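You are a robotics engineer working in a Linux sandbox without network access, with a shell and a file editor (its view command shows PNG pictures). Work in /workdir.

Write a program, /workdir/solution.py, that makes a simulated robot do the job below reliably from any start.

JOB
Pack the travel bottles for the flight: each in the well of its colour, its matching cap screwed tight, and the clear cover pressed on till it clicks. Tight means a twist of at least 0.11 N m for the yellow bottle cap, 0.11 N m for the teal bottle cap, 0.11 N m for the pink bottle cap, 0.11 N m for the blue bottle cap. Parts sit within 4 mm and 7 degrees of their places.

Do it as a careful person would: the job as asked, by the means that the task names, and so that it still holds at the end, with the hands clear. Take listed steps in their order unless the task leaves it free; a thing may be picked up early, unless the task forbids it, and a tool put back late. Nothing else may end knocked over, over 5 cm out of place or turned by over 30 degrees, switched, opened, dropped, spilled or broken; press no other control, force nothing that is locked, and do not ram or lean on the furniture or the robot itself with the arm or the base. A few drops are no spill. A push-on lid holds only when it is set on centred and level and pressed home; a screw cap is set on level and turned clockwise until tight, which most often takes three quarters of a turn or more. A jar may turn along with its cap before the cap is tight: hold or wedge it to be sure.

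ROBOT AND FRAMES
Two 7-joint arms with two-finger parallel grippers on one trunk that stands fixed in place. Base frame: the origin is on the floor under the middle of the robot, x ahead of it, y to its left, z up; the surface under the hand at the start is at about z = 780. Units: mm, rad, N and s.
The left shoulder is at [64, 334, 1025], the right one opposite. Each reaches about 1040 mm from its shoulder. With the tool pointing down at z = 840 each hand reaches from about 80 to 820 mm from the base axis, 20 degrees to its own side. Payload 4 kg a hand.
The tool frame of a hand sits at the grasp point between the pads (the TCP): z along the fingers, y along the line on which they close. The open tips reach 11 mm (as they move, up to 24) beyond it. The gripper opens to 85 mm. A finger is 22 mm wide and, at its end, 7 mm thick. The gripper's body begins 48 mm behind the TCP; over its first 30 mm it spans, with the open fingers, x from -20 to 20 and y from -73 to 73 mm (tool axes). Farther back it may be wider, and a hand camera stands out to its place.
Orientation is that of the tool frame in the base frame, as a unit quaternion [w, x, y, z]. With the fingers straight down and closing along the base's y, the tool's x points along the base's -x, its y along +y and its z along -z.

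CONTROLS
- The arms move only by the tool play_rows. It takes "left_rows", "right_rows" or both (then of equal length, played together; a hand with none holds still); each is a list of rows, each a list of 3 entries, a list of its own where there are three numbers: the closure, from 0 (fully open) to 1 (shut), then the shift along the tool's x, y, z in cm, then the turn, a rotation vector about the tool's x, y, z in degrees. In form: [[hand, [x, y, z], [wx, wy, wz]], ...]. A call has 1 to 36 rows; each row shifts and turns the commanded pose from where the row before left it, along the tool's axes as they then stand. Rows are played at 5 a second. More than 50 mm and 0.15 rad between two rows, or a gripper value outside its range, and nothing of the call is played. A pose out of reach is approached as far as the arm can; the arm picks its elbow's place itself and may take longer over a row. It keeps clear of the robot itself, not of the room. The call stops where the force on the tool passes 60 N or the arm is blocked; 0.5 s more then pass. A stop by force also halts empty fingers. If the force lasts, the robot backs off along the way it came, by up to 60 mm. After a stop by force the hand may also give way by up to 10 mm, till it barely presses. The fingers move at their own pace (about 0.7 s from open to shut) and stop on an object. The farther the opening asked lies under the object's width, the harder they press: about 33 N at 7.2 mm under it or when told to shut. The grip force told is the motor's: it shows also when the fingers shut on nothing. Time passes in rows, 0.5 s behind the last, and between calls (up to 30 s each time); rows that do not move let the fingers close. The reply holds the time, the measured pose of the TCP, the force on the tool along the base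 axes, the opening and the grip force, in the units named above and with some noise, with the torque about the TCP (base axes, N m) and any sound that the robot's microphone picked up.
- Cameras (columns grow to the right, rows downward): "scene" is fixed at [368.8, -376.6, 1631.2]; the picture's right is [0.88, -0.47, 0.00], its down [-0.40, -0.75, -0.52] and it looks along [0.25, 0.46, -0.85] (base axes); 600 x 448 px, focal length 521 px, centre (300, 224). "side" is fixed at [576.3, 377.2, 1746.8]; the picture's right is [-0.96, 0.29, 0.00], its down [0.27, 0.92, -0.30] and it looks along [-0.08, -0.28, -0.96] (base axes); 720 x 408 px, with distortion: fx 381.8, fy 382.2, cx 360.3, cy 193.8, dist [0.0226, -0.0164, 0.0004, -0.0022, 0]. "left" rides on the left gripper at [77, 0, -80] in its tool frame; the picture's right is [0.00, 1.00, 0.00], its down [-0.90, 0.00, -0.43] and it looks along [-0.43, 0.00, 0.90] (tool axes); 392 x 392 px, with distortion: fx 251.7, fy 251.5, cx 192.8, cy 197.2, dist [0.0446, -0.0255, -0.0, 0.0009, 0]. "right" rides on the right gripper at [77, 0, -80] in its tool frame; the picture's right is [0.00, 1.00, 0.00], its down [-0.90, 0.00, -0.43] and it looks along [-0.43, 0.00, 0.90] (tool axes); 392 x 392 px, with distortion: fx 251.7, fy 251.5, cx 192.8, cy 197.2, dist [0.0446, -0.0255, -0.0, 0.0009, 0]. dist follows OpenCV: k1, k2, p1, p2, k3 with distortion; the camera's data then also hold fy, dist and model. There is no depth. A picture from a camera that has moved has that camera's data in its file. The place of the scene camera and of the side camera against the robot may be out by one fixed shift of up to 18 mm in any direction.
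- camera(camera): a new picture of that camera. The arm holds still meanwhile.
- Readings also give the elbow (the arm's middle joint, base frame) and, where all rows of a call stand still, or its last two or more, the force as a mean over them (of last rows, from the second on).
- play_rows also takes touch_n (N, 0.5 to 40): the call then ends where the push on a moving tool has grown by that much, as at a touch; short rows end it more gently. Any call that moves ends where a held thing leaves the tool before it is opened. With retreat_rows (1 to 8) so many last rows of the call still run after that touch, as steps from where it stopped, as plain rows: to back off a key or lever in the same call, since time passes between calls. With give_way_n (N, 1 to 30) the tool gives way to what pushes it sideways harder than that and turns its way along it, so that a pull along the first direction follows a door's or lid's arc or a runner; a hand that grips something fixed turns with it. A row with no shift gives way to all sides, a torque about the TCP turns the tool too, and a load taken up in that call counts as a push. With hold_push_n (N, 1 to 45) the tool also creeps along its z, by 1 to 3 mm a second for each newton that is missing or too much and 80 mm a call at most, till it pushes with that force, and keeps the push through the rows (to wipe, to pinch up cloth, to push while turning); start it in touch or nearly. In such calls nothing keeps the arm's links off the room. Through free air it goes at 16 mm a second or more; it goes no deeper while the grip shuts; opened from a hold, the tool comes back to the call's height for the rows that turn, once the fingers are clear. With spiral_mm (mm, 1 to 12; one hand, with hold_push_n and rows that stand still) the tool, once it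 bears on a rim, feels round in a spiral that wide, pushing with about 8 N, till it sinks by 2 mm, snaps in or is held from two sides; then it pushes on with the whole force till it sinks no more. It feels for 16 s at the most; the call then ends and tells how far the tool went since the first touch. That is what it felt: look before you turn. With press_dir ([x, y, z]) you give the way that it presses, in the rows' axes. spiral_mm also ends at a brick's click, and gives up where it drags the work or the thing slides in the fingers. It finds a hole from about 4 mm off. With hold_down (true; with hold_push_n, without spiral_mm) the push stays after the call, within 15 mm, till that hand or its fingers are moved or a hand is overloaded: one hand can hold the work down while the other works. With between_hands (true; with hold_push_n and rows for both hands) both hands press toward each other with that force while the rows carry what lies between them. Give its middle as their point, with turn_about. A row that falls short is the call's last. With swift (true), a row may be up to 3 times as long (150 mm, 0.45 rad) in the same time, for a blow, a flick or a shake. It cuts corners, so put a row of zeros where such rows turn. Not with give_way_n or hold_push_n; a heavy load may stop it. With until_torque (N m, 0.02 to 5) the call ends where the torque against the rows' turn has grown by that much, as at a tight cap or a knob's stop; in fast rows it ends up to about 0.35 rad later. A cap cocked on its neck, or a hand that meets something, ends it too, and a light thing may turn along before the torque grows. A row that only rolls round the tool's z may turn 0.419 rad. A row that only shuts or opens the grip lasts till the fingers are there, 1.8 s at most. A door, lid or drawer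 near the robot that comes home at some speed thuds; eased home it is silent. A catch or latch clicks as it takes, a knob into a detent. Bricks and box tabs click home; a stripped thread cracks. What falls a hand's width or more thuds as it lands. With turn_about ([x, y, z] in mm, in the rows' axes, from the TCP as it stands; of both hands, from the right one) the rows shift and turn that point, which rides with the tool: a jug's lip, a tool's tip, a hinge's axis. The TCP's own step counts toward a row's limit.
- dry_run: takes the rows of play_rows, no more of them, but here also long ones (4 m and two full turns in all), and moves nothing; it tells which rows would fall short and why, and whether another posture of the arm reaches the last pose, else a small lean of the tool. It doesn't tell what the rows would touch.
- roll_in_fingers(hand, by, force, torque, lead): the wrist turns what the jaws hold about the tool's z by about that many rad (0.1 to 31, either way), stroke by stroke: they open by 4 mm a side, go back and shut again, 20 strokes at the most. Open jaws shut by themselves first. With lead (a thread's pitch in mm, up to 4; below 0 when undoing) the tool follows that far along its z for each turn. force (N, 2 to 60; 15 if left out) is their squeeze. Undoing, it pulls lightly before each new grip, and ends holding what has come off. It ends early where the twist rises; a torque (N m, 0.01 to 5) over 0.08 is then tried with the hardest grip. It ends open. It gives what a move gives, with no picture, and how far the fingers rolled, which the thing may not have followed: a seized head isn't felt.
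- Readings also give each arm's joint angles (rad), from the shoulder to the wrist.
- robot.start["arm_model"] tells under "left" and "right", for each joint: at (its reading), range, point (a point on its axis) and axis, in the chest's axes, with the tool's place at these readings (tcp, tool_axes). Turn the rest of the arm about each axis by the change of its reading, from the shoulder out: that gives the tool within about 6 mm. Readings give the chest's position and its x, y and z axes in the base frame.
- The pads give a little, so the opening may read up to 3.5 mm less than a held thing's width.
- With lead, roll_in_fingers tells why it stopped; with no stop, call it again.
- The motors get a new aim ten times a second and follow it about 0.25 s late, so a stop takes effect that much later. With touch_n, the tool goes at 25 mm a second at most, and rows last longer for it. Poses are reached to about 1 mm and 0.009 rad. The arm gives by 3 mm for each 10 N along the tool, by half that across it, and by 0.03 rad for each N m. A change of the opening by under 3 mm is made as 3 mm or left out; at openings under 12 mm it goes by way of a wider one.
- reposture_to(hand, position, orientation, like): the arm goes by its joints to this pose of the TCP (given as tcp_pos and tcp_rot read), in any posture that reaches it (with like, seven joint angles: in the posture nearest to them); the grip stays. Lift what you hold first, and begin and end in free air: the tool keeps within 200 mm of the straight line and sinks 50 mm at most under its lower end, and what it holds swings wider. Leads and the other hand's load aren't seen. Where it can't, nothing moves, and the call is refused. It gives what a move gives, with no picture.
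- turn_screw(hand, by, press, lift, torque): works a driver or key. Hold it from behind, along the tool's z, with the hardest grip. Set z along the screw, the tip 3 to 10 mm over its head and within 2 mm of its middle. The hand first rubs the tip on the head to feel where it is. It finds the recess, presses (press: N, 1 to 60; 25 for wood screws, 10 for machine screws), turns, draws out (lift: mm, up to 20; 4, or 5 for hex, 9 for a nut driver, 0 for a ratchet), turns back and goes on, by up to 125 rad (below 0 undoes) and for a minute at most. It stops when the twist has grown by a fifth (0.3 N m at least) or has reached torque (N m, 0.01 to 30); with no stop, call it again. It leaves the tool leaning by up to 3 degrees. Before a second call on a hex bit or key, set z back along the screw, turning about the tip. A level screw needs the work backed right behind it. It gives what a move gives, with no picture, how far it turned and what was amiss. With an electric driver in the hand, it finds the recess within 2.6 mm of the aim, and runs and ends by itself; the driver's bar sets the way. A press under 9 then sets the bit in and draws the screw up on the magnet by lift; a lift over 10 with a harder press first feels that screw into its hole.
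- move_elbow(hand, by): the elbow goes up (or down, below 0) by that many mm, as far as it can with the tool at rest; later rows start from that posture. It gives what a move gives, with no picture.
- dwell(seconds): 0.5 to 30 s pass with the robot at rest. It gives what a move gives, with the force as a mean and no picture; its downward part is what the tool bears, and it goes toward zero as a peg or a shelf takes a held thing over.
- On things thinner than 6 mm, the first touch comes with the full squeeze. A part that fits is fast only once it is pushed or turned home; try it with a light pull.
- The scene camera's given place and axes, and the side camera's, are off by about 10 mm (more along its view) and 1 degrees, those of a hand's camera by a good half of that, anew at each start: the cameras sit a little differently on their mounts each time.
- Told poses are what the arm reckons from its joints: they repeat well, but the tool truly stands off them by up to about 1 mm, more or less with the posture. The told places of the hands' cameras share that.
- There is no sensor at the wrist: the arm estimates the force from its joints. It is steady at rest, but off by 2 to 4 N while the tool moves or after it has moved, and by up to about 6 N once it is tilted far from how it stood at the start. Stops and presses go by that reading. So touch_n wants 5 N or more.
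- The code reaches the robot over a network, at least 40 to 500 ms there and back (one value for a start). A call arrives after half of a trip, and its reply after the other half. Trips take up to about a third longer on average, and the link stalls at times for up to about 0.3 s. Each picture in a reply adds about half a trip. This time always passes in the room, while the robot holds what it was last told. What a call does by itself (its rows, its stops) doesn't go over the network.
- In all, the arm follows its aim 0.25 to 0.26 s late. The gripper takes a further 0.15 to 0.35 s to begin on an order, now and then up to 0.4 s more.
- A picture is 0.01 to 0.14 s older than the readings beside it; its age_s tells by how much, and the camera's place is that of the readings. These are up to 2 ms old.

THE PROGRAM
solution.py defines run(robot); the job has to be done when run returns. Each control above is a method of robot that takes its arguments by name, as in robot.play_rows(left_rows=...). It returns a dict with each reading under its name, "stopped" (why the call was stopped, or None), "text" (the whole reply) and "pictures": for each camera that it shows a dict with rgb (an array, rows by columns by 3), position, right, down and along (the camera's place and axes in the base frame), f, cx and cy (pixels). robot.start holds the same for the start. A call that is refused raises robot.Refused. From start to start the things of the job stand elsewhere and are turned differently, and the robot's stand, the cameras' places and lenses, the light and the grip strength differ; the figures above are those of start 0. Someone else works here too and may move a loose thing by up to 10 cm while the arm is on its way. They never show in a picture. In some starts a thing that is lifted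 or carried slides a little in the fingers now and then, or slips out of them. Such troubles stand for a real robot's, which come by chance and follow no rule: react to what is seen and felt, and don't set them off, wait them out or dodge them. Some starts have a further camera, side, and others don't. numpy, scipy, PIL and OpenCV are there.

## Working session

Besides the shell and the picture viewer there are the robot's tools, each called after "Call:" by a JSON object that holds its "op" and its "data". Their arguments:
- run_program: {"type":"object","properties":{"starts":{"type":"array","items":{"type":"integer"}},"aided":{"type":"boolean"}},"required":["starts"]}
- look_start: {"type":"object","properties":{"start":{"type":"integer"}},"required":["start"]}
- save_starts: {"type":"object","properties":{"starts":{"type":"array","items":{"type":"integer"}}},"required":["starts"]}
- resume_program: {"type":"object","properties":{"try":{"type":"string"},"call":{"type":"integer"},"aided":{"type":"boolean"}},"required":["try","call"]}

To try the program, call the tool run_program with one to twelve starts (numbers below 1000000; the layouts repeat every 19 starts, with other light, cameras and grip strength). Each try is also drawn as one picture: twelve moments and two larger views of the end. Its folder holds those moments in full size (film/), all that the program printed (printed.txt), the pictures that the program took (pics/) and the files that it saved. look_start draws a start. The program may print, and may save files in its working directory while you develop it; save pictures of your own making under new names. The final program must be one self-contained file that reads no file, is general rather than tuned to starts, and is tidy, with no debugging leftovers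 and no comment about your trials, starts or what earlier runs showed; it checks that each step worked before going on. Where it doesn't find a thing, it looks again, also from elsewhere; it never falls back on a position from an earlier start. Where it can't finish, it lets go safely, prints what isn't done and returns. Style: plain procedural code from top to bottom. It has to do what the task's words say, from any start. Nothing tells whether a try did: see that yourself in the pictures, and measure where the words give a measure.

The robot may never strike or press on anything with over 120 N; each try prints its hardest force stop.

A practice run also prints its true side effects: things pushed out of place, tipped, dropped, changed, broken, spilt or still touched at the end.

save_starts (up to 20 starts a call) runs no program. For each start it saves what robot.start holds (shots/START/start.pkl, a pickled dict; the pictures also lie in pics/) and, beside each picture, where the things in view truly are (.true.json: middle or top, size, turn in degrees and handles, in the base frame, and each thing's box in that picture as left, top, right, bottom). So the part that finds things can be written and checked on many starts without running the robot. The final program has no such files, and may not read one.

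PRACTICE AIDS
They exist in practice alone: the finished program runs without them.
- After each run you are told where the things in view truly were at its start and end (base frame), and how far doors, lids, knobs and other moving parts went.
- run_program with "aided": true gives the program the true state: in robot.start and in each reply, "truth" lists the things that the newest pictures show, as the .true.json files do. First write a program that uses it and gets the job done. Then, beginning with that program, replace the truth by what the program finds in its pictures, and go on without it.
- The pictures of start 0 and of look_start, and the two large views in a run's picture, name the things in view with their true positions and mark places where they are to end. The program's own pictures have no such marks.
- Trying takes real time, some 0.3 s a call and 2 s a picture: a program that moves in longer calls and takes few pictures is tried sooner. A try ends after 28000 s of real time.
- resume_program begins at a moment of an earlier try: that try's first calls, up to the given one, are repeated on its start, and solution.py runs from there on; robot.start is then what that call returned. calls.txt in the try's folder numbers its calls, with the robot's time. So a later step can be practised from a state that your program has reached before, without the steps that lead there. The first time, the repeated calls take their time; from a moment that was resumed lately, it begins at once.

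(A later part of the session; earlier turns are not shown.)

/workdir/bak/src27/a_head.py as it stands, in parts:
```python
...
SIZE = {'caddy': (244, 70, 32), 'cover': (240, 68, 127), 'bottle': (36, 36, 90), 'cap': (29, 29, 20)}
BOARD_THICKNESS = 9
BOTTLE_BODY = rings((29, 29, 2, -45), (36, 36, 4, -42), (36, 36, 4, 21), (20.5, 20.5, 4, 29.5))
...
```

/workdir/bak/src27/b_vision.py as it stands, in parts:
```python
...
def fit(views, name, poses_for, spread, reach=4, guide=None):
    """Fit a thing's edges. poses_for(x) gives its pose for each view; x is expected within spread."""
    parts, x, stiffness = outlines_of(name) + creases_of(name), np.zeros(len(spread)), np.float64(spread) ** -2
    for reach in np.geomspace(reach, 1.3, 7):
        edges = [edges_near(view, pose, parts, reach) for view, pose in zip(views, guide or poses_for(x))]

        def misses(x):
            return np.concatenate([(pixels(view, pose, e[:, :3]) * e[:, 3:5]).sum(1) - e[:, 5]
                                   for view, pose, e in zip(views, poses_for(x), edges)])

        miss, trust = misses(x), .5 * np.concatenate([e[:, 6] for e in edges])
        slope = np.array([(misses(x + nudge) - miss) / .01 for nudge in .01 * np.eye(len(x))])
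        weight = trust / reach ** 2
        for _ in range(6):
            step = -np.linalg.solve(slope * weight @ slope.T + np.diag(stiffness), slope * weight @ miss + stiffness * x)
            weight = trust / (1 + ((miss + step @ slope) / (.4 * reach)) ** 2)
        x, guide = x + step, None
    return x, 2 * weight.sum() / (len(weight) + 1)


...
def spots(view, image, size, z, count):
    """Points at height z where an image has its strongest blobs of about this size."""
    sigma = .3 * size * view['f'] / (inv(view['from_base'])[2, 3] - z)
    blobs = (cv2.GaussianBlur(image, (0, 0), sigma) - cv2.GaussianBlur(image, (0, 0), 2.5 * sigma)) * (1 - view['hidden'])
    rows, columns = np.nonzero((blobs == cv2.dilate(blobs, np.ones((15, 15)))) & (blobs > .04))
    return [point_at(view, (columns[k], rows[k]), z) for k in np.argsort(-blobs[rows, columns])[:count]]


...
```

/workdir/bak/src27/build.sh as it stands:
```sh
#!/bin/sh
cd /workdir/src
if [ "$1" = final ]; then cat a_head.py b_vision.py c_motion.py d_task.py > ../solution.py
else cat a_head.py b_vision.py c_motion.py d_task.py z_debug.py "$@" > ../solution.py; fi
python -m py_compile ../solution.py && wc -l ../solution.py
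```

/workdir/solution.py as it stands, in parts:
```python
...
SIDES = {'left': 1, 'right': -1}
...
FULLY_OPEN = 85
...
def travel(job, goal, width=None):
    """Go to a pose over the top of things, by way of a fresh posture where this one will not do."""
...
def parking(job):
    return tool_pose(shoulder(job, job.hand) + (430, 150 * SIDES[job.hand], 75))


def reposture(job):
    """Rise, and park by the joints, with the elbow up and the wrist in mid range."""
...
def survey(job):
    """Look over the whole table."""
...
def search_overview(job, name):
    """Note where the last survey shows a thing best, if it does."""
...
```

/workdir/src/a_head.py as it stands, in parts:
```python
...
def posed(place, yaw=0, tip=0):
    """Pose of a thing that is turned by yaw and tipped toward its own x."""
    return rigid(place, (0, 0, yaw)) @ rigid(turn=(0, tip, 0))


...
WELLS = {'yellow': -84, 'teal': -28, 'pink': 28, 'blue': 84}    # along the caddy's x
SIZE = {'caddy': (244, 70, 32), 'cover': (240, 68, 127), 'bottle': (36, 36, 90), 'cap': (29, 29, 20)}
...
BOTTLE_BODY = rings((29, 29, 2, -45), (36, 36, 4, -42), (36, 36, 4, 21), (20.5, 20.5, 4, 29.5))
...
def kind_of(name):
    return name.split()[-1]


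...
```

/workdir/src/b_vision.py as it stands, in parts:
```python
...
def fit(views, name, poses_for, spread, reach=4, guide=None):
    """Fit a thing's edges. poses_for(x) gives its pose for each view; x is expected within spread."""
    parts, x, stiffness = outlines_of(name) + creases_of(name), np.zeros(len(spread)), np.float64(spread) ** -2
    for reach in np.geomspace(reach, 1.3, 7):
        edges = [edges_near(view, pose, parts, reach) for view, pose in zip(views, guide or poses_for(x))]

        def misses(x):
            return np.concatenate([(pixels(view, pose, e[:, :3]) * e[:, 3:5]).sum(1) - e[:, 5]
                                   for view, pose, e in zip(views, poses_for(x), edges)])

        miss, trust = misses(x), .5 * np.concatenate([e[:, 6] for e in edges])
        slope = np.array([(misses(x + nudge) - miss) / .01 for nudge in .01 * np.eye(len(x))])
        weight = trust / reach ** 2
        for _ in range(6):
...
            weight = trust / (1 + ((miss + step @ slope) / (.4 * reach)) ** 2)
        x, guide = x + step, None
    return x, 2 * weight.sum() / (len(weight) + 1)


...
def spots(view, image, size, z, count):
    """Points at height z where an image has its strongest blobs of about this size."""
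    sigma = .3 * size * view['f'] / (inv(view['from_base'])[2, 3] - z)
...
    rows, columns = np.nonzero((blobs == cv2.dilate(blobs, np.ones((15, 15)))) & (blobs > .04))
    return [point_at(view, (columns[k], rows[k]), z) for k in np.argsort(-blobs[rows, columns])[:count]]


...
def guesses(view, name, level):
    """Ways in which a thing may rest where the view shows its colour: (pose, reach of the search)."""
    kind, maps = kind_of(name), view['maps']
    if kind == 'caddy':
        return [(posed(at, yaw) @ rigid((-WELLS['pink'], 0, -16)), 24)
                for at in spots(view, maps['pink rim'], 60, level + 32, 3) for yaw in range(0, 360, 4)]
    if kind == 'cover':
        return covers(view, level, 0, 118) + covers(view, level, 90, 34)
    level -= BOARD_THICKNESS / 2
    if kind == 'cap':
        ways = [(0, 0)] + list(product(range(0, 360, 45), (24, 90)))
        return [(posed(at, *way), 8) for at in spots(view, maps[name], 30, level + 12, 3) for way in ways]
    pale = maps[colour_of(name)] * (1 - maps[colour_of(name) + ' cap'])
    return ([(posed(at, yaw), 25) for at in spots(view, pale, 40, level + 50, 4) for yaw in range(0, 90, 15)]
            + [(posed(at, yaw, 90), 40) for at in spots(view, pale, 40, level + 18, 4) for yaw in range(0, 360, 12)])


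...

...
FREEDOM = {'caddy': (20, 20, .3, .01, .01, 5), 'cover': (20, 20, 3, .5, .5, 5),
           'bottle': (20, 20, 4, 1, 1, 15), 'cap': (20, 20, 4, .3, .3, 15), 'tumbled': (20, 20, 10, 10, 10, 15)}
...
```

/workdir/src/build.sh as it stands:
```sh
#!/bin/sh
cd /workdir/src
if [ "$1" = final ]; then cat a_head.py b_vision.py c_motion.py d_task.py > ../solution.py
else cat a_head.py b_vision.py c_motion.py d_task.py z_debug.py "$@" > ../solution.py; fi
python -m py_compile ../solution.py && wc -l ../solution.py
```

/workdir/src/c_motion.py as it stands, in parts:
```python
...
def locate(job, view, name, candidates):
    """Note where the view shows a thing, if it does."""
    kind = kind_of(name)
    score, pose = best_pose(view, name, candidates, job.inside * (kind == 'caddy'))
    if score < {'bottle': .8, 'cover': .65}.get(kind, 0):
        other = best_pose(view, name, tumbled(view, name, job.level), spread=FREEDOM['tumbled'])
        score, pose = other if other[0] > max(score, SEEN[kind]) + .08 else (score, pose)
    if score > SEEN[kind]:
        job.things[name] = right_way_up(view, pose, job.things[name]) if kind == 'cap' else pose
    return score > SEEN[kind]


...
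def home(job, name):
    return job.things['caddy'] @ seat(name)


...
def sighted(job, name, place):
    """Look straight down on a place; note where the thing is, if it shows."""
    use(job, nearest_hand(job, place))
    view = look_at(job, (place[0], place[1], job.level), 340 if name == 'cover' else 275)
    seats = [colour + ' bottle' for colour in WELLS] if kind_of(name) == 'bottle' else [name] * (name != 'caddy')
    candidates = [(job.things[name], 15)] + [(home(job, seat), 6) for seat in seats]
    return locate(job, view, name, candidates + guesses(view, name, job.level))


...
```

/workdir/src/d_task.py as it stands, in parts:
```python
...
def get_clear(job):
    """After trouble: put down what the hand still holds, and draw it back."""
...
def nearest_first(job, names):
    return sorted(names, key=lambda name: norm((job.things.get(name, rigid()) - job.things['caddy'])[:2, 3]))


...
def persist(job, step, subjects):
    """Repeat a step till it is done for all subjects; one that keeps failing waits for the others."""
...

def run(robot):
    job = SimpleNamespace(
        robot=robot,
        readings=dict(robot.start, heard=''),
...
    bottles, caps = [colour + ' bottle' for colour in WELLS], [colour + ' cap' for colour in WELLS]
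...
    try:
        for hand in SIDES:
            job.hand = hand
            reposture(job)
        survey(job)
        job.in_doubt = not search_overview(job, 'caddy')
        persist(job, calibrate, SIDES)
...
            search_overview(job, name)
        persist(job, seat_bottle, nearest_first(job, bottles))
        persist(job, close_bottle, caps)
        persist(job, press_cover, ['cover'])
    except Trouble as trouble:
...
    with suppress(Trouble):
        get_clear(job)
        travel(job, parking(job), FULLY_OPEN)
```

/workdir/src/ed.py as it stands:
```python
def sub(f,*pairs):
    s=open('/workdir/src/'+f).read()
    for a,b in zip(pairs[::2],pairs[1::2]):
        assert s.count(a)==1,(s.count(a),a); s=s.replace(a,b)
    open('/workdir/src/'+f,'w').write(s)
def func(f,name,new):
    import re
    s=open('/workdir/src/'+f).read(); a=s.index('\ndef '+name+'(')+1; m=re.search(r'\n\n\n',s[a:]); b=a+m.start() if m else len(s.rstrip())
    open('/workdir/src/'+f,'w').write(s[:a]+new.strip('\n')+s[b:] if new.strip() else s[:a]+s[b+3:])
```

```bash
cd /workdir/src && python - <<'E'
from ed import *
func('d_task.py','run','''def run(robot):
    job = SimpleNamespace(
        robot=robot,
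        readings=dict(robot.start, heard=''),
        hand=None,                                  # the working hand
        load=None,                                  # the thing that it carries
        grip=None,                                  # the load's pose in the tool frame
        width=dict.fromkeys(SIDES, FULLY_OPEN),     # the opening last asked of each gripper
        mount=dict.fromkeys(SIDES, np.eye(4)),      # how each hand's camera sits off its told place
        cast={},                                    # the colour cast of each hand's camera
        level=TABLE_HEIGHT + BOARD_THICKNESS,       # the height of the board under the caddy
        overview=[],                                # the views of the last survey
        aside=0,                                    # how far the next survey's viewpoints are shifted
        things={},                                  # the last known pose of each thing
        inside=[],                                  # the parts that are packed
        turned=defaultdict(float),                  # how far each cap is screwed down
        tried=defaultdict(list),                    # the tool poses that were tried for each thing
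        in_doubt=False)                             # whether the last step ended in trouble
    bottles, caps = [colour + ' bottle' for colour in WELLS], [colour + ' cap' for colour in WELLS]
    parts = bottles + caps + ['cover']
    try:
        for hand in SIDES:
            job.hand = hand
            reposture(job)
        survey(job)
        job.in_doubt = not search_overview(job, 'caddy')
        persist(job, calibrate, SIDES)
        for name in parts:
            search_overview(job, name)
        persist(job, seat_bottle, nearest_first(job, bottles))
        persist(job, close_bottle, caps)
        persist(job, press_cover, ['cover'])
    except Trouble as trouble:
        print(f'Stopped: {trouble}. Not done:', ', '.join(name for name in parts if name not in job.inside))
    with suppress(Trouble):
        get_clear(job)
        travel(job, parking(job), FULLY_OPEN)
''')
sub('a_head.py','BOARD_THICKNESS = 9','TABLE_HEIGHT, BOARD_THICKNESS = 780, 9')
sub('b_vision.py','''            step = -np.linalg.solve(slope * weight @ slope.T + np.diag(stiffness), slope * weight @ miss + stiffness * x)
''','''            pull = slope * weight
            step = -np.linalg.solve(pull @ slope.T + np.diag(stiffness), pull @ miss + stiffness * x)
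''','''    blobs = (cv2.GaussianBlur(image, (0, 0), sigma) - cv2.GaussianBlur(image, (0, 0), 2.5 * sigma)) * (1 - view['hidden'])
''','''    blobs = cv2.GaussianBlur(image, (0, 0), sigma) - cv2.GaussianBlur(image, (0, 0), 2.5 * sigma)
    blobs = blobs * (1 - view['hidden'])
''',"FREEDOM = {","# How far a fit may shift a guess along x, y, z and turn it about them.\nFREEDOM = {")
E
./build.sh final; awk 'length>120{print FILENAME": "FNR": "length}' ../solution.py; python -m pyflakes ../solution.py 2>&1 | head -3; python - <<'E'
import ast,re,collections
s=open('/workdir/solution.py').read(); t=ast.parse(s)
names=[n.name for n in t.body if isinstance(n,ast.FunctionDef)]+[x.id for n in t.body if isinstance(n,ast.Assign) for y in n.targets for x in ast.walk(y) if isinstance(x,ast.Name)]
use=collections.Counter(n.id for n in ast.walk(t) if isinstance(n,ast.Name) and isinstance(n.ctx,ast.Load))
print('unused',[n for n in names if not use[n]])
for f in t.body:
    if isinstance(f,ast.FunctionDef):
        st={n.id for n in ast.walk(f) if isinstance(n,ast.Name) and isinstance(n.ctx,ast.Store)}|{a.arg for n in ast.walk(f) if isinstance(n,ast.arguments) for a in n.args}
        ld={n.id for n in ast.walk(f) if isinstance(n,ast.Name) and isinstance(n.ctx,ast.Load)}
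        if st&set(names) or st-ld-{'_'}: print(f.name,'shadows',st&set(names),'unused',st-ld-{'_'})
E
```

```text
1162 ../solution.py
python3.13: No module named pyflakes
unused ['run']
guesses shadows {'ways', 'way'} unused set()
sighted shadows {'seat'} unused set()
```

```bash
cd /workdir/src && python - <<'E'
from ed import *
sub('b_vision.py','''        ways = [(0, 0)] + list(product(range(0, 360, 45), (24, 90)))
        return [(posed(at, *way), 8) for at in spots(view, maps[name], 30, level + 12, 3) for way in ways]''','''        rests = [(0, 0)] + list(product(range(0, 360, 45), (24, 90)))
        return [(posed(at, yaw, tip), 8) for at in spots(view, maps[name], 30, level + 12, 3) for yaw, tip in rests]''')
sub('c_motion.py','''    seats = [colour + ' bottle' for colour in WELLS] if kind_of(name) == 'bottle' else [name] * (name != 'caddy')
    candidates = [(job.things[name], 15)] + [(home(job, seat), 6) for seat in seats]''','''    alike = [colour + ' bottle' for colour in WELLS] if kind_of(name) == 'bottle' else [name]
    candidates = [(job.things[name], 15)] + [(home(job, part), 6) for part in alike if part != 'caddy']''',
"job.inside * (kind == 'caddy')","job.inside if kind == 'caddy' else ()")
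E
./build.sh
```

```text
1252 ../solution.py
```

Call:
{"op": "run_program", "data": {"starts": [31,41,81,310,311,380,381,382,390,391,397,398], "aided": true}}

```text
start 31: the program ran to its end; ended at 1220 s after 546 calls; force stops 0; side effects: none; picture: runs/032_start31/film.png
truly, at the start (base frame, mm): bottle caddy middle [695.0, -10.0, 805.0], turned -90.0 degrees; yellow travel bottle middle [755.0, -310.0, 834.0], turned -90.0 degrees; teal travel bottle middle [488.0, -296.0, 798.0], turned 81.0 degrees; pink travel bottle middle [645.0, -310.0, 834.0], turned -90.0 degrees; blue travel bottle middle [755.0, -220.0, 834.0], turned -90.0 degrees; yellow bottle cap middle [625.0, 180.0, 799.0], turned -90.0 degrees; teal bottle cap middle [548.0, 372.0, 795.0], turned 83.0 degrees; pink bottle cap middle [548.0, -9.0, 795.0], turned 121.0 degrees; blue bottle cap middle [664.0, 396.0, 799.0], turned 165.0 degrees; clear caddy cover middle [795.0, 270.0, 852.0], turned -90.0 degrees; grey felt board middle [725.0, -10.0, 784.0], turned -90.0 degrees
truly, at the end (base frame, mm): bottle caddy middle [695.0, -9.0, 805.0], turned -91.0 degrees; yellow travel bottle middle [696.0, 75.0, 842.0], turned -95.0 degrees; teal travel bottle middle [696.0, 19.0, 842.0], turned 175.0 degrees; pink travel bottle middle [695.0, -37.0, 842.0], turned -5.0 degrees; blue travel bottle middle [695.0, -93.0, 842.0], turned -95.0 degrees; yellow bottle cap middle [696.0, 75.0, 880.0], turned -77.0 degrees; teal bottle cap middle [696.0, 19.0, 880.0], turned 150.0 degrees; pink bottle cap middle [695.0, -37.0, 880.0], turned 128.0 degrees; blue bottle cap middle [695.0, -93.0, 880.0], turned 127.0 degrees; clear caddy cover middle [695.0,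 -9.0, 861.0], turned -91.0 degrees; iron heat dial middle [845.0, -535.0, 865.0], turned to 0.0 degrees (shut 0.0, open 270.0)
truly, parts that move: iron heat dial turns from 0 (shut) to 270 (open) degrees: 0 at the start, 0 to 0 on the way, 0 at the end
inside 9 calls 546 pics 84 cpu 80 ['131:yellow bottle does not go down to its pl', '386:ped in row 6 (right hand): the held thin', '403:hand met something on its way down'] 3 ['313al cap']

start 41: the program ran to its end; ended at 1222 s after 498 calls; force stops 0; side effects: none; picture: runs/032_start41/film.png
truly, at the start (base frame, mm): bottle caddy middle [695.0, -110.0, 805.0], turned -90.0 degrees; yellow travel bottle middle [755.0, -410.0, 834.0], turned -90.0 degrees; teal travel bottle middle [645.0, -320.0, 834.0], turned -90.0 degrees; pink travel bottle middle [492.0, -379.0, 798.0], turned -20.0 degrees; blue travel bottle middle [755.0, -320.0, 834.0], turned -90.0 degrees; yellow bottle cap middle [550.0, 141.0, 795.0], turned 179.0 degrees; teal bottle cap middle [625.0, 220.0, 799.0], turned -90.0 degrees; pink bottle cap middle [597.0, 309.0, 799.0], turned 112.0 degrees; blue bottle cap middle [547.0, 211.0, 795.0], turned -89.0 degrees; clear caddy cover middle [795.0, 170.0, 852.0], turned -90.0 degrees; grey felt board middle [725.0, -110.0, 784.0], turned -90.0 degrees
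truly, at the end (base frame, mm): bottle caddy middle [693.0, -110.0, 805.0], turned -91.0 degrees; yellow travel bottle middle [695.0, -26.0, 842.0], turned -5.0 degrees; teal travel bottle middle [694.0, -82.0, 842.0], turned -95.0 degrees; pink travel bottle middle [693.0, -138.0, 842.0], turned 175.0 degrees; blue travel bottle middle [692.0, -194.0, 842.0], turned -95.0 degrees; yellow bottle cap middle [695.0, -26.0, 880.0], turned 111.0 degrees; teal bottle cap middle [694.0, -82.0, 880.0], turned -50.0 degrees; pink bottle cap middle [693.0, -138.0, 880.0], turned 105.0 degrees; blue bottle cap middle [692.0, -194.0, 880.0], turned -152.0 degrees; clear caddy cover middle [693.0, -110.0, 861.0], turned -91.0 degrees; left hasp middle [544.0, -840.0, 873.0], turned to 100.0 degrees (shut 0.0, open 100.0)
truly, parts that move: left hasp turns from 0 (shut) to 100 (open) degrees: 100 at the start, 100 to 100 on the way, 100 at the end; iron heat dial turns from 0 (shut) to 270 (open) degrees: 0 at the start, 0 to 0 on the way, 0 at the end
inside 9 calls 498 pics 75 cpu 72 ['82:ped in row 1 (right hand): the held thin'] 1 ['487cover']

start 81: the program ran to its end; ended at 989 s after 598 calls; force stops 0; side effects: none; picture: runs/032_start81/film.png
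truly, at the start (base frame, mm): bottle caddy middle [645.0, -160.0, 805.0], turned -90.0 degrees; yellow travel bottle middle [436.0, -454.0, 798.0], turned 9.0 degrees; teal travel bottle middle [439.0, -385.0, 798.0], turned -161.0 degrees; pink travel bottle middle [595.0, -460.0, 834.0], turned -90.0 degrees; blue travel bottle middle [705.0, -370.0, 834.0], turned -90.0 degrees; yellow bottle cap middle [498.0, -112.0, 795.0], turned -169.0 degrees; teal bottle cap middle [501.0, 211.0, 796.0], turned -90.0 degrees; pink bottle cap middle [498.0, 97.0, 795.0], turned 62.0 degrees; blue bottle cap middle [565.0, 100.0, 799.0], turned -90.0 degrees; clear caddy cover middle [745.0, 120.0, 852.0], turned -90.0 degrees; grey felt board middle [675.0, -160.0, 784.0], turned -90.0 degrees
truly, at the end (base frame, mm): bottle caddy middle [645.0, -160.0, 805.0], turned -90.0 degrees; yellow travel bottle middle [646.0, -76.0, 842.0], turned 175.0 degrees; teal travel bottle middle [645.0, -132.0, 842.0], turned 86.0 degrees; pink travel bottle middle [646.0, -187.0, 842.0], turned -1.0 degrees; blue travel bottle middle [646.0, -244.0, 842.0], turned -91.0 degrees; yellow bottle cap middle [646.0, -76.0, 880.0], turned 163.0 degrees; teal bottle cap middle [645.0, -132.0, 880.0], turned -179.0 degrees; pink bottle cap middle [646.0, -187.0, 886.0], turned 17.0 degrees; blue bottle cap middle [565.0, 100.0, 799.0], turned -90.0 degrees; clear caddy cover middle [745.0, 120.0, 852.0], turned -90.0 degrees; denim shorts middle [800.0, 491.0, 783.0], its own corners (two of the hem, then the upper outer ends) [[510.0, 301.0, 782.0], [1090.0, 301.0, 782.0], [988.0, 669.0, 783.0], [613.0, 669.0, 786.0]], the middle of its top edge [800.0, 669.0, 782.0], 100% lying open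; iron heat dial middle [795.0, -685.0, 865.0], turned to 0.0 degrees (shut 0.0, open 270.0)
truly, parts that move: iron heat dial turns from 0 (shut) to 270 (open) degrees: 0 at the start, 0 to 0 on the way, 0 at the end; left hasp turns from 0 (shut) to 100 (open) degrees: 100 at the start, 100 to 100 on the way, 100 at the end
aborted
inside 6 calls 598 pics 126 cpu 93 ['95:hand met something on its way down', '186:yellow bottle is not to be seen', '552:pink cap does not show where it should', '598:pink cap is not to be seen'] 7 []

start 310: the program ran to its end; ended at 1059 s after 561 calls; force stops 0; side effects: none; picture: runs/032_start310/film.png
truly, at the start (base frame, mm): bottle caddy middle [695.0, -160.0, 805.0], turned -90.0 degrees; yellow travel bottle middle [755.0, -460.0, 834.0], turned -90.0 degrees; teal travel bottle middle [645.0, -370.0, 834.0], turned -90.0 degrees; pink travel bottle middle [645.0, -460.0, 834.0], turned -90.0 degrees; blue travel bottle middle [755.0, -370.0, 834.0], turned -90.0 degrees; yellow bottle cap middle [548.0, 62.0, 795.0], turned -130.0 degrees; teal bottle cap middle [673.0, 253.0, 799.0], turned -4.0 degrees; pink bottle cap middle [685.0, 100.0, 799.0], turned -90.0 degrees; blue bottle cap middle [615.0, 100.0, 799.0], turned -90.0 degrees; clear caddy cover middle [795.0, 120.0, 852.0], turned -90.0 degrees
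truly, at the end (base frame, mm): bottle caddy middle [699.0, -159.0, 805.0], turned -91.0 degrees; yellow travel bottle middle [701.0, -75.0, 842.0], turned 84.0 degrees; teal travel bottle middle [699.0, -131.0, 842.0], turned -96.0 degrees; pink travel bottle middle [698.0, -187.0, 842.0], turned -6.0 degrees; blue travel bottle middle [696.0, -243.0, 842.0], turned -95.0 degrees; yellow bottle cap middle [701.0, -75.0, 880.0], turned 173.0 degrees; teal bottle cap middle [699.0, -131.0, 880.0], turned -61.0 degrees; pink bottle cap middle [698.0, -187.0, 880.0], turned -125.0 degrees; blue bottle cap middle [696.0, -243.0, 880.0], turned -149.0 degrees; clear caddy cover middle [699.0, -159.0, 861.0], turned -91.0 degrees
truly, parts that move: iron heat dial turns from 0 (shut) to 270 (open) degrees: 0 at the start, 0 to 0 on the way, 0 at the end
inside 9 calls 561 pics 84 cpu 84 ['150:yellow bottle does not go down to its pl', '268:ped in row 9 (left hand): the held thing', '408:ped in row 10 (right hand): the held thi', '526:cover does not go down to its place'] 5 []

start 311: the program ran to its end; ended at 1252 s after 650 calls; force stops 0; side effects: none; picture: runs/032_start311/film.png
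truly, at the start (base frame, mm): bottle caddy middle [645.0, -110.0, 805.0], turned -90.0 degrees; yellow travel bottle middle [705.0, -410.0, 834.0], turned -90.0 degrees; teal travel bottle middle [595.0, -320.0, 834.0], turned -90.0 degrees; pink travel bottle middle [595.0, -410.0, 834.0], turned -90.0 degrees; blue travel bottle middle [439.0, -384.0, 798.0], turned -158.0 degrees; yellow bottle cap middle [500.0, -65.0, 795.0], turned 99.0 degrees; teal bottle cap middle [498.0, 121.0, 795.0], turned -143.0 degrees; pink bottle cap middle [497.0, 250.0, 795.0], turned -90.0 degrees; blue bottle cap middle [609.0, 302.0, 799.0], turned 2.0 degrees; clear caddy cover middle [745.0, 170.0, 852.0], turned -90.0 degrees; grey felt board middle [675.0, -110.0, 784.0], turned -90.0 degrees
truly, at the end (base frame, mm): bottle caddy middle [643.0, -108.0, 805.0], turned -90.0 degrees; yellow travel bottle middle [643.0, -24.0, 842.0], turned -4.0 degrees; teal travel bottle middle [643.0, -80.0, 842.0], turned -94.0 degrees; pink travel bottle middle [642.0, -136.0, 842.0], turned -4.0 degrees; blue travel bottle middle [642.0, -192.0, 842.0], turned -94.0 degrees; yellow bottle cap middle [643.0, -24.0, 880.0], turned 56.0 degrees; teal bottle cap middle [643.0, -80.0, 880.0], turned 161.0 degrees; pink bottle cap middle [642.0, -136.0, 880.0], turned -154.0 degrees; blue bottle cap middle [642.0, -192.0, 880.0], turned -87.0 degrees; clear caddy cover middle [643.0, -108.0, 861.0], turned -90.0 degrees; iron heat dial middle [795.0, -635.0, 865.0], turned to 0.0 degrees (shut 0.0, open 270.0); iron middle [780.0, -635.0, 862.0], turned 0.0 degrees; denim shorts middle [800.0, 541.0, 783.0], its own corners (two of the hem, then the upper outer ends) [[510.0, 351.0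, 782.0], [1090.0, 351.0, 782.0], [988.0, 719.0, 783.0], [613.0, 719.0, 786.0]], the middle of its top edge [800.0, 719.0, 782.0], 100% lying open
truly, parts that move: iron heat dial turns from 0 (shut) to 270 (open) degrees: 0 at the start, 0 to 0 on the way, 0 at the end; left hasp turns from 0 (shut) to 100 (open) degrees: 100 at the start, 100 to 100 on the way, 100 at the end
inside 9 calls 650 pics 106 cpu 100 ['80:ped in row 10 (right hand): the held thi', '155:ped in row 11 (right hand): the held thi', '178:blue bottle slipped out of the fingers', '370:fingers did not get the teal cap', '505:hand met something on its way down'] 6 ['528nk cap']

start 380: the program ran to its end; ended at 915 s after 387 calls; force stops 0; side effects: none; picture: runs/032_start380/film.png
truly, at the start (base frame, mm): bottle caddy middle [575.0, 43.0, 805.0], turned -89.0 degrees; yellow travel bottle middle [642.0, -256.0, 834.0], turned -89.0 degrees; teal travel bottle middle [530.0, -168.0, 834.0], turned -89.0 degrees; pink travel bottle middle [532.0, -258.0, 834.0], turned -89.0 degrees; blue travel bottle middle [640.0, -166.0, 834.0], turned -89.0 degrees; yellow bottle cap middle [461.0, 442.0, 799.0], turned -10.0 degrees; teal bottle cap middle [498.0, 371.0, 799.0], turned -89.0 degrees; pink bottle cap middle [559.0, 303.0, 799.0], turned -89.0 degrees; blue bottle cap middle [514.0, 446.0, 799.0], turned -132.0 degrees; clear caddy cover middle [669.0, 325.0, 852.0], turned -89.0 degrees; grey felt board middle [605.0, 44.0, 784.0], turned -89.0 degrees
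truly, at the end (base frame, mm): bottle caddy middle [578.0, 42.0, 805.0], turned -90.0 degrees; yellow travel bottle middle [577.0, 126.0, 842.0], turned -4.0 degrees; teal travel bottle middle [578.0, 70.0, 842.0], turned -94.0 degrees; pink travel bottle middle [578.0, 14.0, 842.0], turned -4.0 degrees; blue travel bottle middle [578.0, -42.0, 842.0], turned -94.0 degrees; yellow bottle cap middle [577.0, 126.0, 880.0], turned -29.0 degrees; teal bottle cap middle [577.0, 70.0, 880.0], turned -93.0 degrees; pink bottle cap middle [578.0, 14.0, 880.0], turned -48.0 degrees; blue bottle cap middle [578.0, -42.0, 880.0], turned -149.0 degrees; clear caddy cover middle [578.0, 42.0, 861.0], turned -89.0 degrees; left hasp middle [444.0, -690.0, 873.0], turned to 100.0 degrees (shut 0.0, open 100.0); iron heat dial middle [745.0, -485.0, 865.0], turned to 0.0 degrees (shut 0.0, open 270.0); iron middle [730.0, -485.0, 862.0], turned 0.0 degrees; silicone iron rest middle [730.0, -485.0, 783.0], turned 0.0 degrees
truly, parts that move: iron heat dial turns from 0 (shut) to 270 (open) degrees: 0 at the start, 0 to 0 on the way, 0 at the end; left hasp turns from 0 (shut) to 100 (open) degrees: 100 at the start, 100 to 100 on the way, 100 at the end
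inside 9 calls 387 pics 59 cpu 58 [] 0 []

start 381: the program ran to its end; ended at 1100 s after 566 calls; force stops 0; side effects: none; picture: runs/032_start381/film.png
truly, at the start (base frame, mm): bottle caddy middle [645.0, -160.0, 805.0], turned -90.0 degrees; yellow travel bottle middle [705.0, -460.0, 834.0], turned -90.0 degrees; teal travel bottle middle [595.0, -370.0, 834.0], turned -90.0 degrees; pink travel bottle middle [595.0, -460.0, 834.0], turned -90.0 degrees; blue travel bottle middle [438.0, -446.0, 798.0], turned 108.0 degrees; yellow bottle cap middle [500.0, 77.0, 795.0], turned -94.0 degrees; teal bottle cap middle [535.0, 250.0, 799.0], turned -33.0 degrees; pink bottle cap middle [635.0, 100.0, 799.0], turned -90.0 degrees; blue bottle cap middle [500.0, -124.0, 795.0], turned -166.0 degrees; clear caddy cover middle [745.0, 120.0, 852.0], turned -90.0 degrees; grey felt board middle [675.0, -160.0, 784.0], turned -90.0 degrees
truly, at the end (base frame, mm): bottle caddy middle [598.0, -162.0, 805.0], turned -108.0 degrees; yellow travel bottle middle [625.0, -83.0, 842.0], turned -23.0 degrees; teal travel bottle middle [607.0, -136.0, 842.0], turned -113.0 degrees; pink travel bottle middle [589.0, -189.0, 842.0], turned 67.0 degrees; blue travel bottle middle [572.0, -242.0, 842.0], turned 67.0 degrees; teal bottle cap middle [607.0, -136.0, 880.0], turned -41.0 degrees; clear caddy cover middle [737.0, 119.0, 852.0], turned -92.0 degrees; grey felt board middle [675.0, -160.0, 784.0], turned -90.0 degrees; leaflet middle [960.0, -160.0, 913.0], turned -90.0 degrees; denim shorts middle [800.0, 491.0, 783.0], its own corners (two of the hem, then the upper outer ends) [[510.0, 301.0, 782.0], [1090.0, 301.0, 782.0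], [988.0, 669.0, 783.0], [613.0, 669.0, 786.0]], the middle of its top edge [800.0, 669.0, 782.0], 100% lying open; iron heat dial middle [795.0, -685.0, 865.0], turned to 0.0 degrees (shut 0.0, open 270.0)
truly, parts that move: iron heat dial turns from 0 (shut) to 270 (open) degrees: 0 at the start, 0 to 0 on the way, 0 at the end; left hasp turns from 0 (shut) to 100 (open) degrees: 100 at the start, 100 to 100 on the way, 100 at the end
aborted
inside 8 calls 566 pics 88 cpu 91 ['80:ped in row 10 (right hand): the held thi', '130:pink bottle does not go down to its plac', '417:fingers did not get the blue cap', '566:ped in row 1 (left hand): the held thing'] 7 []

start 382: the program ran to its end; ended at 962 s after 434 calls; force stops 0; side effects: none; picture: runs/032_start382/film.png
truly, at the start (base frame, mm): bottle caddy middle [595.0, -10.0, 805.0], turned -90.0 degrees; yellow travel bottle middle [655.0, -310.0, 834.0], turned -90.0 degrees; teal travel bottle middle [545.0, -220.0, 834.0], turned -90.0 degrees; pink travel bottle middle [545.0, -310.0, 834.0], turned -90.0 degrees; blue travel bottle middle [655.0, -220.0, 834.0], turned -90.0 degrees; yellow bottle cap middle [504.0, 392.0, 799.0], turned 157.0 degrees; teal bottle cap middle [447.0, 378.0, 795.0], turned 137.0 degrees; pink bottle cap middle [561.0, 395.0, 799.0], turned 55.0 degrees; blue bottle cap middle [446.0, 106.0, 794.0], turned 177.0 degrees; clear caddy cover middle [695.0, 270.0, 852.0], turned -90.0 degrees; grey felt board middle [625.0, -10.0, 784.0], turned -90.0 degrees
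truly, at the end (base frame, mm): bottle caddy middle [595.0, -10.0, 805.0], turned -90.0 degrees; yellow travel bottle middle [595.0, 74.0, 842.0], turned -4.0 degrees; teal travel bottle middle [595.0, 18.0, 842.0], turned -94.0 degrees; pink travel bottle middle [595.0, -38.0, 842.0], turned -4.0 degrees; blue travel bottle middle [595.0, -94.0, 842.0], turned -94.0 degrees; yellow bottle cap middle [595.0, 74.0, 880.0], turned 141.0 degrees; teal bottle cap middle [595.0, 18.0, 880.0], turned 142.0 degrees; pink bottle cap middle [595.0, -38.0, 880.0], turned 22.0 degrees; blue bottle cap middle [595.0, -94.0, 880.0], turned 110.0 degrees; clear caddy cover middle [595.0, -10.0, 861.0], turned -90.0 degrees; left hasp middle [444.0, -740.0, 873.0], turned to 100.0 degrees (shut 0.0, open 100.0); iron heat dial middle [745.0, -535.0, 865.0], turned to 0.0 degrees (shut 0.0, open 270.0); iron middle [730.0, -535.0, 862.0], turned 0.0 degrees; silicone iron rest middle [730.0, -535.0, 783.0], turned 0.0 degrees; denim shorts middle [750.0, 641.0, 783.0], its own corners (two of the hem, then the upper outer ends) [[460.0, 451.0, 782.0], [1040.0, 451.0, 782.0], [938.0, 819.0, 783.0], [563.0, 819.0, 786.0]], the middle of its top edge [750.0, 819.0, 782.0], 100% lying open
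truly, parts that move: left hasp turns from 0 (shut) to 100 (open) degrees: 100 at the start, 100 to 100 on the way, 100 at the end; iron heat dial turns from 0 (shut) to 270 (open) degrees: 0 at the start, 0 to 0 on the way, 0 at the end
inside 9 calls 434 pics 65 cpu 68 [] 0 []

start 390: the program ran to its end; ended at 1187 s after 506 calls; force stops 0; side effects: none; picture: runs/032_start390/film.png
truly, at the start (base frame, mm): bottle caddy middle [698.0, -153.0, 805.0], turned -90.0 degrees; yellow travel bottle middle [756.0, -453.0, 834.0], turned -90.0 degrees; teal travel bottle middle [646.0, -362.0, 834.0], turned -90.0 degrees; pink travel bottle middle [646.0, -452.0, 834.0], turned -90.0 degrees; blue travel bottle middle [756.0, -363.0, 834.0], turned -90.0 degrees; yellow bottle cap middle [672.0, 246.0, 799.0], turned 178.0 degrees; teal bottle cap middle [549.0, 75.0, 794.0], turned 103.0 degrees; pink bottle cap middle [551.0, -11.0, 795.0], turned 39.0 degrees; blue bottle cap middle [617.0, 267.0, 799.0], turned -75.0 degrees; clear caddy cover middle [799.0, 127.0, 852.0], turned -90.0 degrees
truly, at the end (base frame, mm): bottle caddy middle [701.0, -151.0, 805.0], turned -91.0 degrees; yellow travel bottle middle [703.0, -67.0, 842.0], turned -5.0 degrees; teal travel bottle middle [702.0, -123.0, 842.0], turned -95.0 degrees; pink travel bottle middle [701.0, -179.0, 842.0], turned -5.0 degrees; blue travel bottle middle [700.0, -235.0, 842.0], turned -95.0 degrees; yellow bottle cap middle [703.0, -67.0, 880.0], turned 157.0 degrees; teal bottle cap middle [702.0, -123.0, 880.0], turned 50.0 degrees; pink bottle cap middle [701.0, -179.0, 880.0], turned 174.0 degrees; blue bottle cap middle [700.0, -235.0, 880.0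], turned -124.0 degrees; clear caddy cover middle [701.0, -151.0, 861.0], turned -91.0 degrees
truly, parts that move: iron heat dial turns from 0 (shut) to 270 (open) degrees: 0 at the start, 0 to 0 on the way, 0 at the end
inside 9 calls 506 pics 76 cpu 67 ['237:fingers did not get the teal cap', '337:ped in row 5 (right hand): the held thin'] 2 ['100bottle']

start 391: the program ran to its end; ended at 942 s after 470 calls; force stops 0; side effects: none; picture: runs/032_start391/film.png
truly, at the start (base frame, mm): bottle caddy middle [645.0, -10.0, 805.0], turned -90.0 degrees; yellow travel bottle middle [705.0, -310.0, 834.0], turned -90.0 degrees; teal travel bottle middle [595.0, -220.0, 834.0], turned -90.0 degrees; pink travel bottle middle [595.0, -310.0, 834.0], turned -90.0 degrees; blue travel bottle middle [705.0, -220.0, 834.0], turned -90.0 degrees; yellow bottle cap middle [575.0, 180.0, 799.0], turned -90.0 degrees; teal bottle cap middle [500.0, 202.0, 795.0], turned 82.0 degrees; pink bottle cap middle [495.0, 377.0, 794.0], turned 104.0 degrees; blue bottle cap middle [568.0, 414.0, 799.0], turned 154.0 degrees; clear caddy cover middle [745.0, 270.0, 852.0], turned -90.0 degrees; left hasp middle [494.0, -740.0, 873.0], turned to 100.0 degrees (shut 0.0, open 100.0); grey felt board middle [675.0, -10.0, 784.0], turned -90.0 degrees
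truly, at the end (base frame, mm): bottle caddy middle [646.0, -11.0, 805.0], turned -91.0 degrees; yellow travel bottle middle [648.0, 73.0, 842.0], turned -6.0 degrees; teal travel bottle middle [647.0, 17.0, 842.0], turned -96.0 degrees; pink travel bottle middle [645.0, -39.0, 842.0], turned -6.0 degrees; blue travel bottle middle [644.0, -94.0, 842.0], turned -94.0 degrees; yellow bottle cap middle [648.0, 73.0, 880.0], turned -79.0 degrees; teal bottle cap middle [647.0, 17.0, 880.0], turned 20.0 degrees; pink bottle cap middle [645.0, -39.0, 880.0], turned 96.0 degrees; blue bottle cap middle [644.0, -94.0, 880.0], turned 99.0 degrees; clear caddy cover middle [646.0, -11.0, 861.0], turned -92.0 degrees; left hasp middle [494.0, -740.0, 873.0], turned to 100.0 degrees (shut 0.0, open 100.0); iron heat dial middle [795.0, -535.0, 865.0], turned to 0.0 degrees (shut 0.0, open 270.0); iron middle [780.0, -535.0, 862.0], turned 0.0 degrees; silicone iron rest middle [780.0, -535.0, 783.0], turned 0.0 degrees
truly, parts that move: left hasp turns from 0 (shut) to 100 (open) degrees: 100 at the start, 100 to 100 on the way, 100 at the end; iron heat dial turns from 0 (shut) to 270 (open) degrees: 0 at the start, 0 to 0 on the way, 0 at the end
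inside 9 calls 470 pics 71 cpu 67 ['307:hand met something on its way down'] 2 []

start 397: the program ran to its end; ended at 834 s after 398 calls; force stops 0; side effects: none; picture: runs/032_start397/film.png
truly, at the start (base frame, mm): bottle caddy middle [668.0, -101.0, 805.0], turned -91.0 degrees; yellow travel bottle middle [723.0, -402.0, 834.0], turned -91.0 degrees; teal travel bottle middle [614.0, -310.0, 834.0], turned -91.0 degrees; pink travel bottle middle [613.0, -400.0, 834.0], turned -91.0 degrees; blue travel bottle middle [724.0, -312.0, 834.0], turned -91.0 degrees; yellow bottle cap middle [601.0, 90.0, 799.0], turned -91.0 degrees; teal bottle cap middle [571.0, 320.0, 799.0], turned -11.0 degrees; pink bottle cap middle [663.0, 159.0, 799.0], turned -91.0 degrees; blue bottle cap middle [647.0, 323.0, 799.0], turned 158.0 degrees; clear caddy cover middle [773.0, 178.0, 852.0], turned -91.0 degrees; grey felt board middle [698.0, -101.0, 784.0], turned -91.0 degrees
truly, at the end (base frame, mm): bottle caddy middle [672.0, -103.0, 805.0], turned -92.0 degrees; yellow travel bottle middle [675.0, -19.0, 842.0], turned -6.0 degrees; teal travel bottle middle [673.0, -75.0, 842.0], turned -96.0 degrees; pink travel bottle middle [671.0, -131.0, 842.0], turned -6.0 degrees; blue travel bottle middle [669.0, -187.0, 842.0], turned -96.0 degrees; yellow bottle cap middle [675.0, -19.0, 880.0], turned -69.0 degrees; teal bottle cap middle [673.0, -75.0, 880.0], turned 32.0 degrees; pink bottle cap middle [671.0, -131.0, 880.0], turned -143.0 degrees; blue bottle cap middle [669.0, -187.0, 880.0], turned 140.0 degrees; clear caddy cover middle [672.0, -103.0, 861.0], turned -92.0 degrees; left hasp middle [544.0, -840.0, 873.0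], turned to 100.0 degrees (shut 0.0, open 100.0)
truly, parts that move: iron heat dial turns from 0 (shut) to 270 (open) degrees: 0 at the start, 0 to 0 on the way, 0 at the end; left hasp turns from 0 (shut) to 100 (open) degrees: 100 at the start, 100 to 100 on the way, 100 at the end
inside 9 calls 398 pics 59 cpu 54 [] 0 []

start 398: the program ran to its end; ended at 936 s after 449 calls; force stops 0; side effects: none; picture: runs/032_start398/film.png
truly, at the start (base frame, mm): bottle caddy middle [695.0, -110.0, 805.0], turned -90.0 degrees; yellow travel bottle middle [755.0, -410.0, 834.0], turned -90.0 degrees; teal travel bottle middle [645.0, -320.0, 834.0], turned -90.0 degrees; pink travel bottle middle [488.0, -422.0, 798.0], turned -61.0 degrees; blue travel bottle middle [755.0, -320.0, 834.0], turned -90.0 degrees; yellow bottle cap middle [549.0, 36.0, 795.0], turned -80.0 degrees; teal bottle cap middle [625.0, 220.0, 799.0], turned -90.0 degrees; pink bottle cap middle [685.0, 150.0, 799.0], turned -90.0 degrees; blue bottle cap middle [580.0, 294.0, 799.0], turned 59.0 degrees; clear caddy cover middle [795.0, 170.0, 852.0], turned -90.0 degrees; grey felt board middle [725.0, -110.0, 784.0], turned -90.0 degrees
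truly, at the end (base frame, mm): bottle caddy middle [698.0, -110.0, 805.0], turned -91.0 degrees; yellow travel bottle middle [699.0, -26.0, 842.0], turned -5.0 degrees; teal travel bottle middle [699.0, -82.0, 842.0], turned -95.0 degrees; pink travel bottle middle [698.0, -138.0, 842.0], turned 175.0 degrees; blue travel bottle middle [698.0, -194.0, 842.0], turned -95.0 degrees; yellow bottle cap middle [699.0, -26.0, 880.0], turned -111.0 degrees; teal bottle cap middle [699.0, -82.0, 880.0], turned -50.0 degrees; pink bottle cap middle [698.0, -138.0, 880.0], turned -137.0 degrees; blue bottle cap middle [698.0, -194.0, 880.0], turned -5.0 degrees; clear caddy cover middle [698.0, -110.0, 861.0], turned -91.0 degrees; left hasp middle [544.0, -840.0, 873.0], turned to 100.0 degrees (shut 0.0, open 100.0)
truly, parts that move: left hasp turns from 0 (shut) to 100 (open) degrees: 100 at the start, 100 to 100 on the way, 100 at the end; iron heat dial turns from 0 (shut) to 270 (open) degrees: 0 at the start, 0 to 0 on the way, 0 at the end
inside 9 calls 449 pics 68 cpu 62 [] 0 []
```

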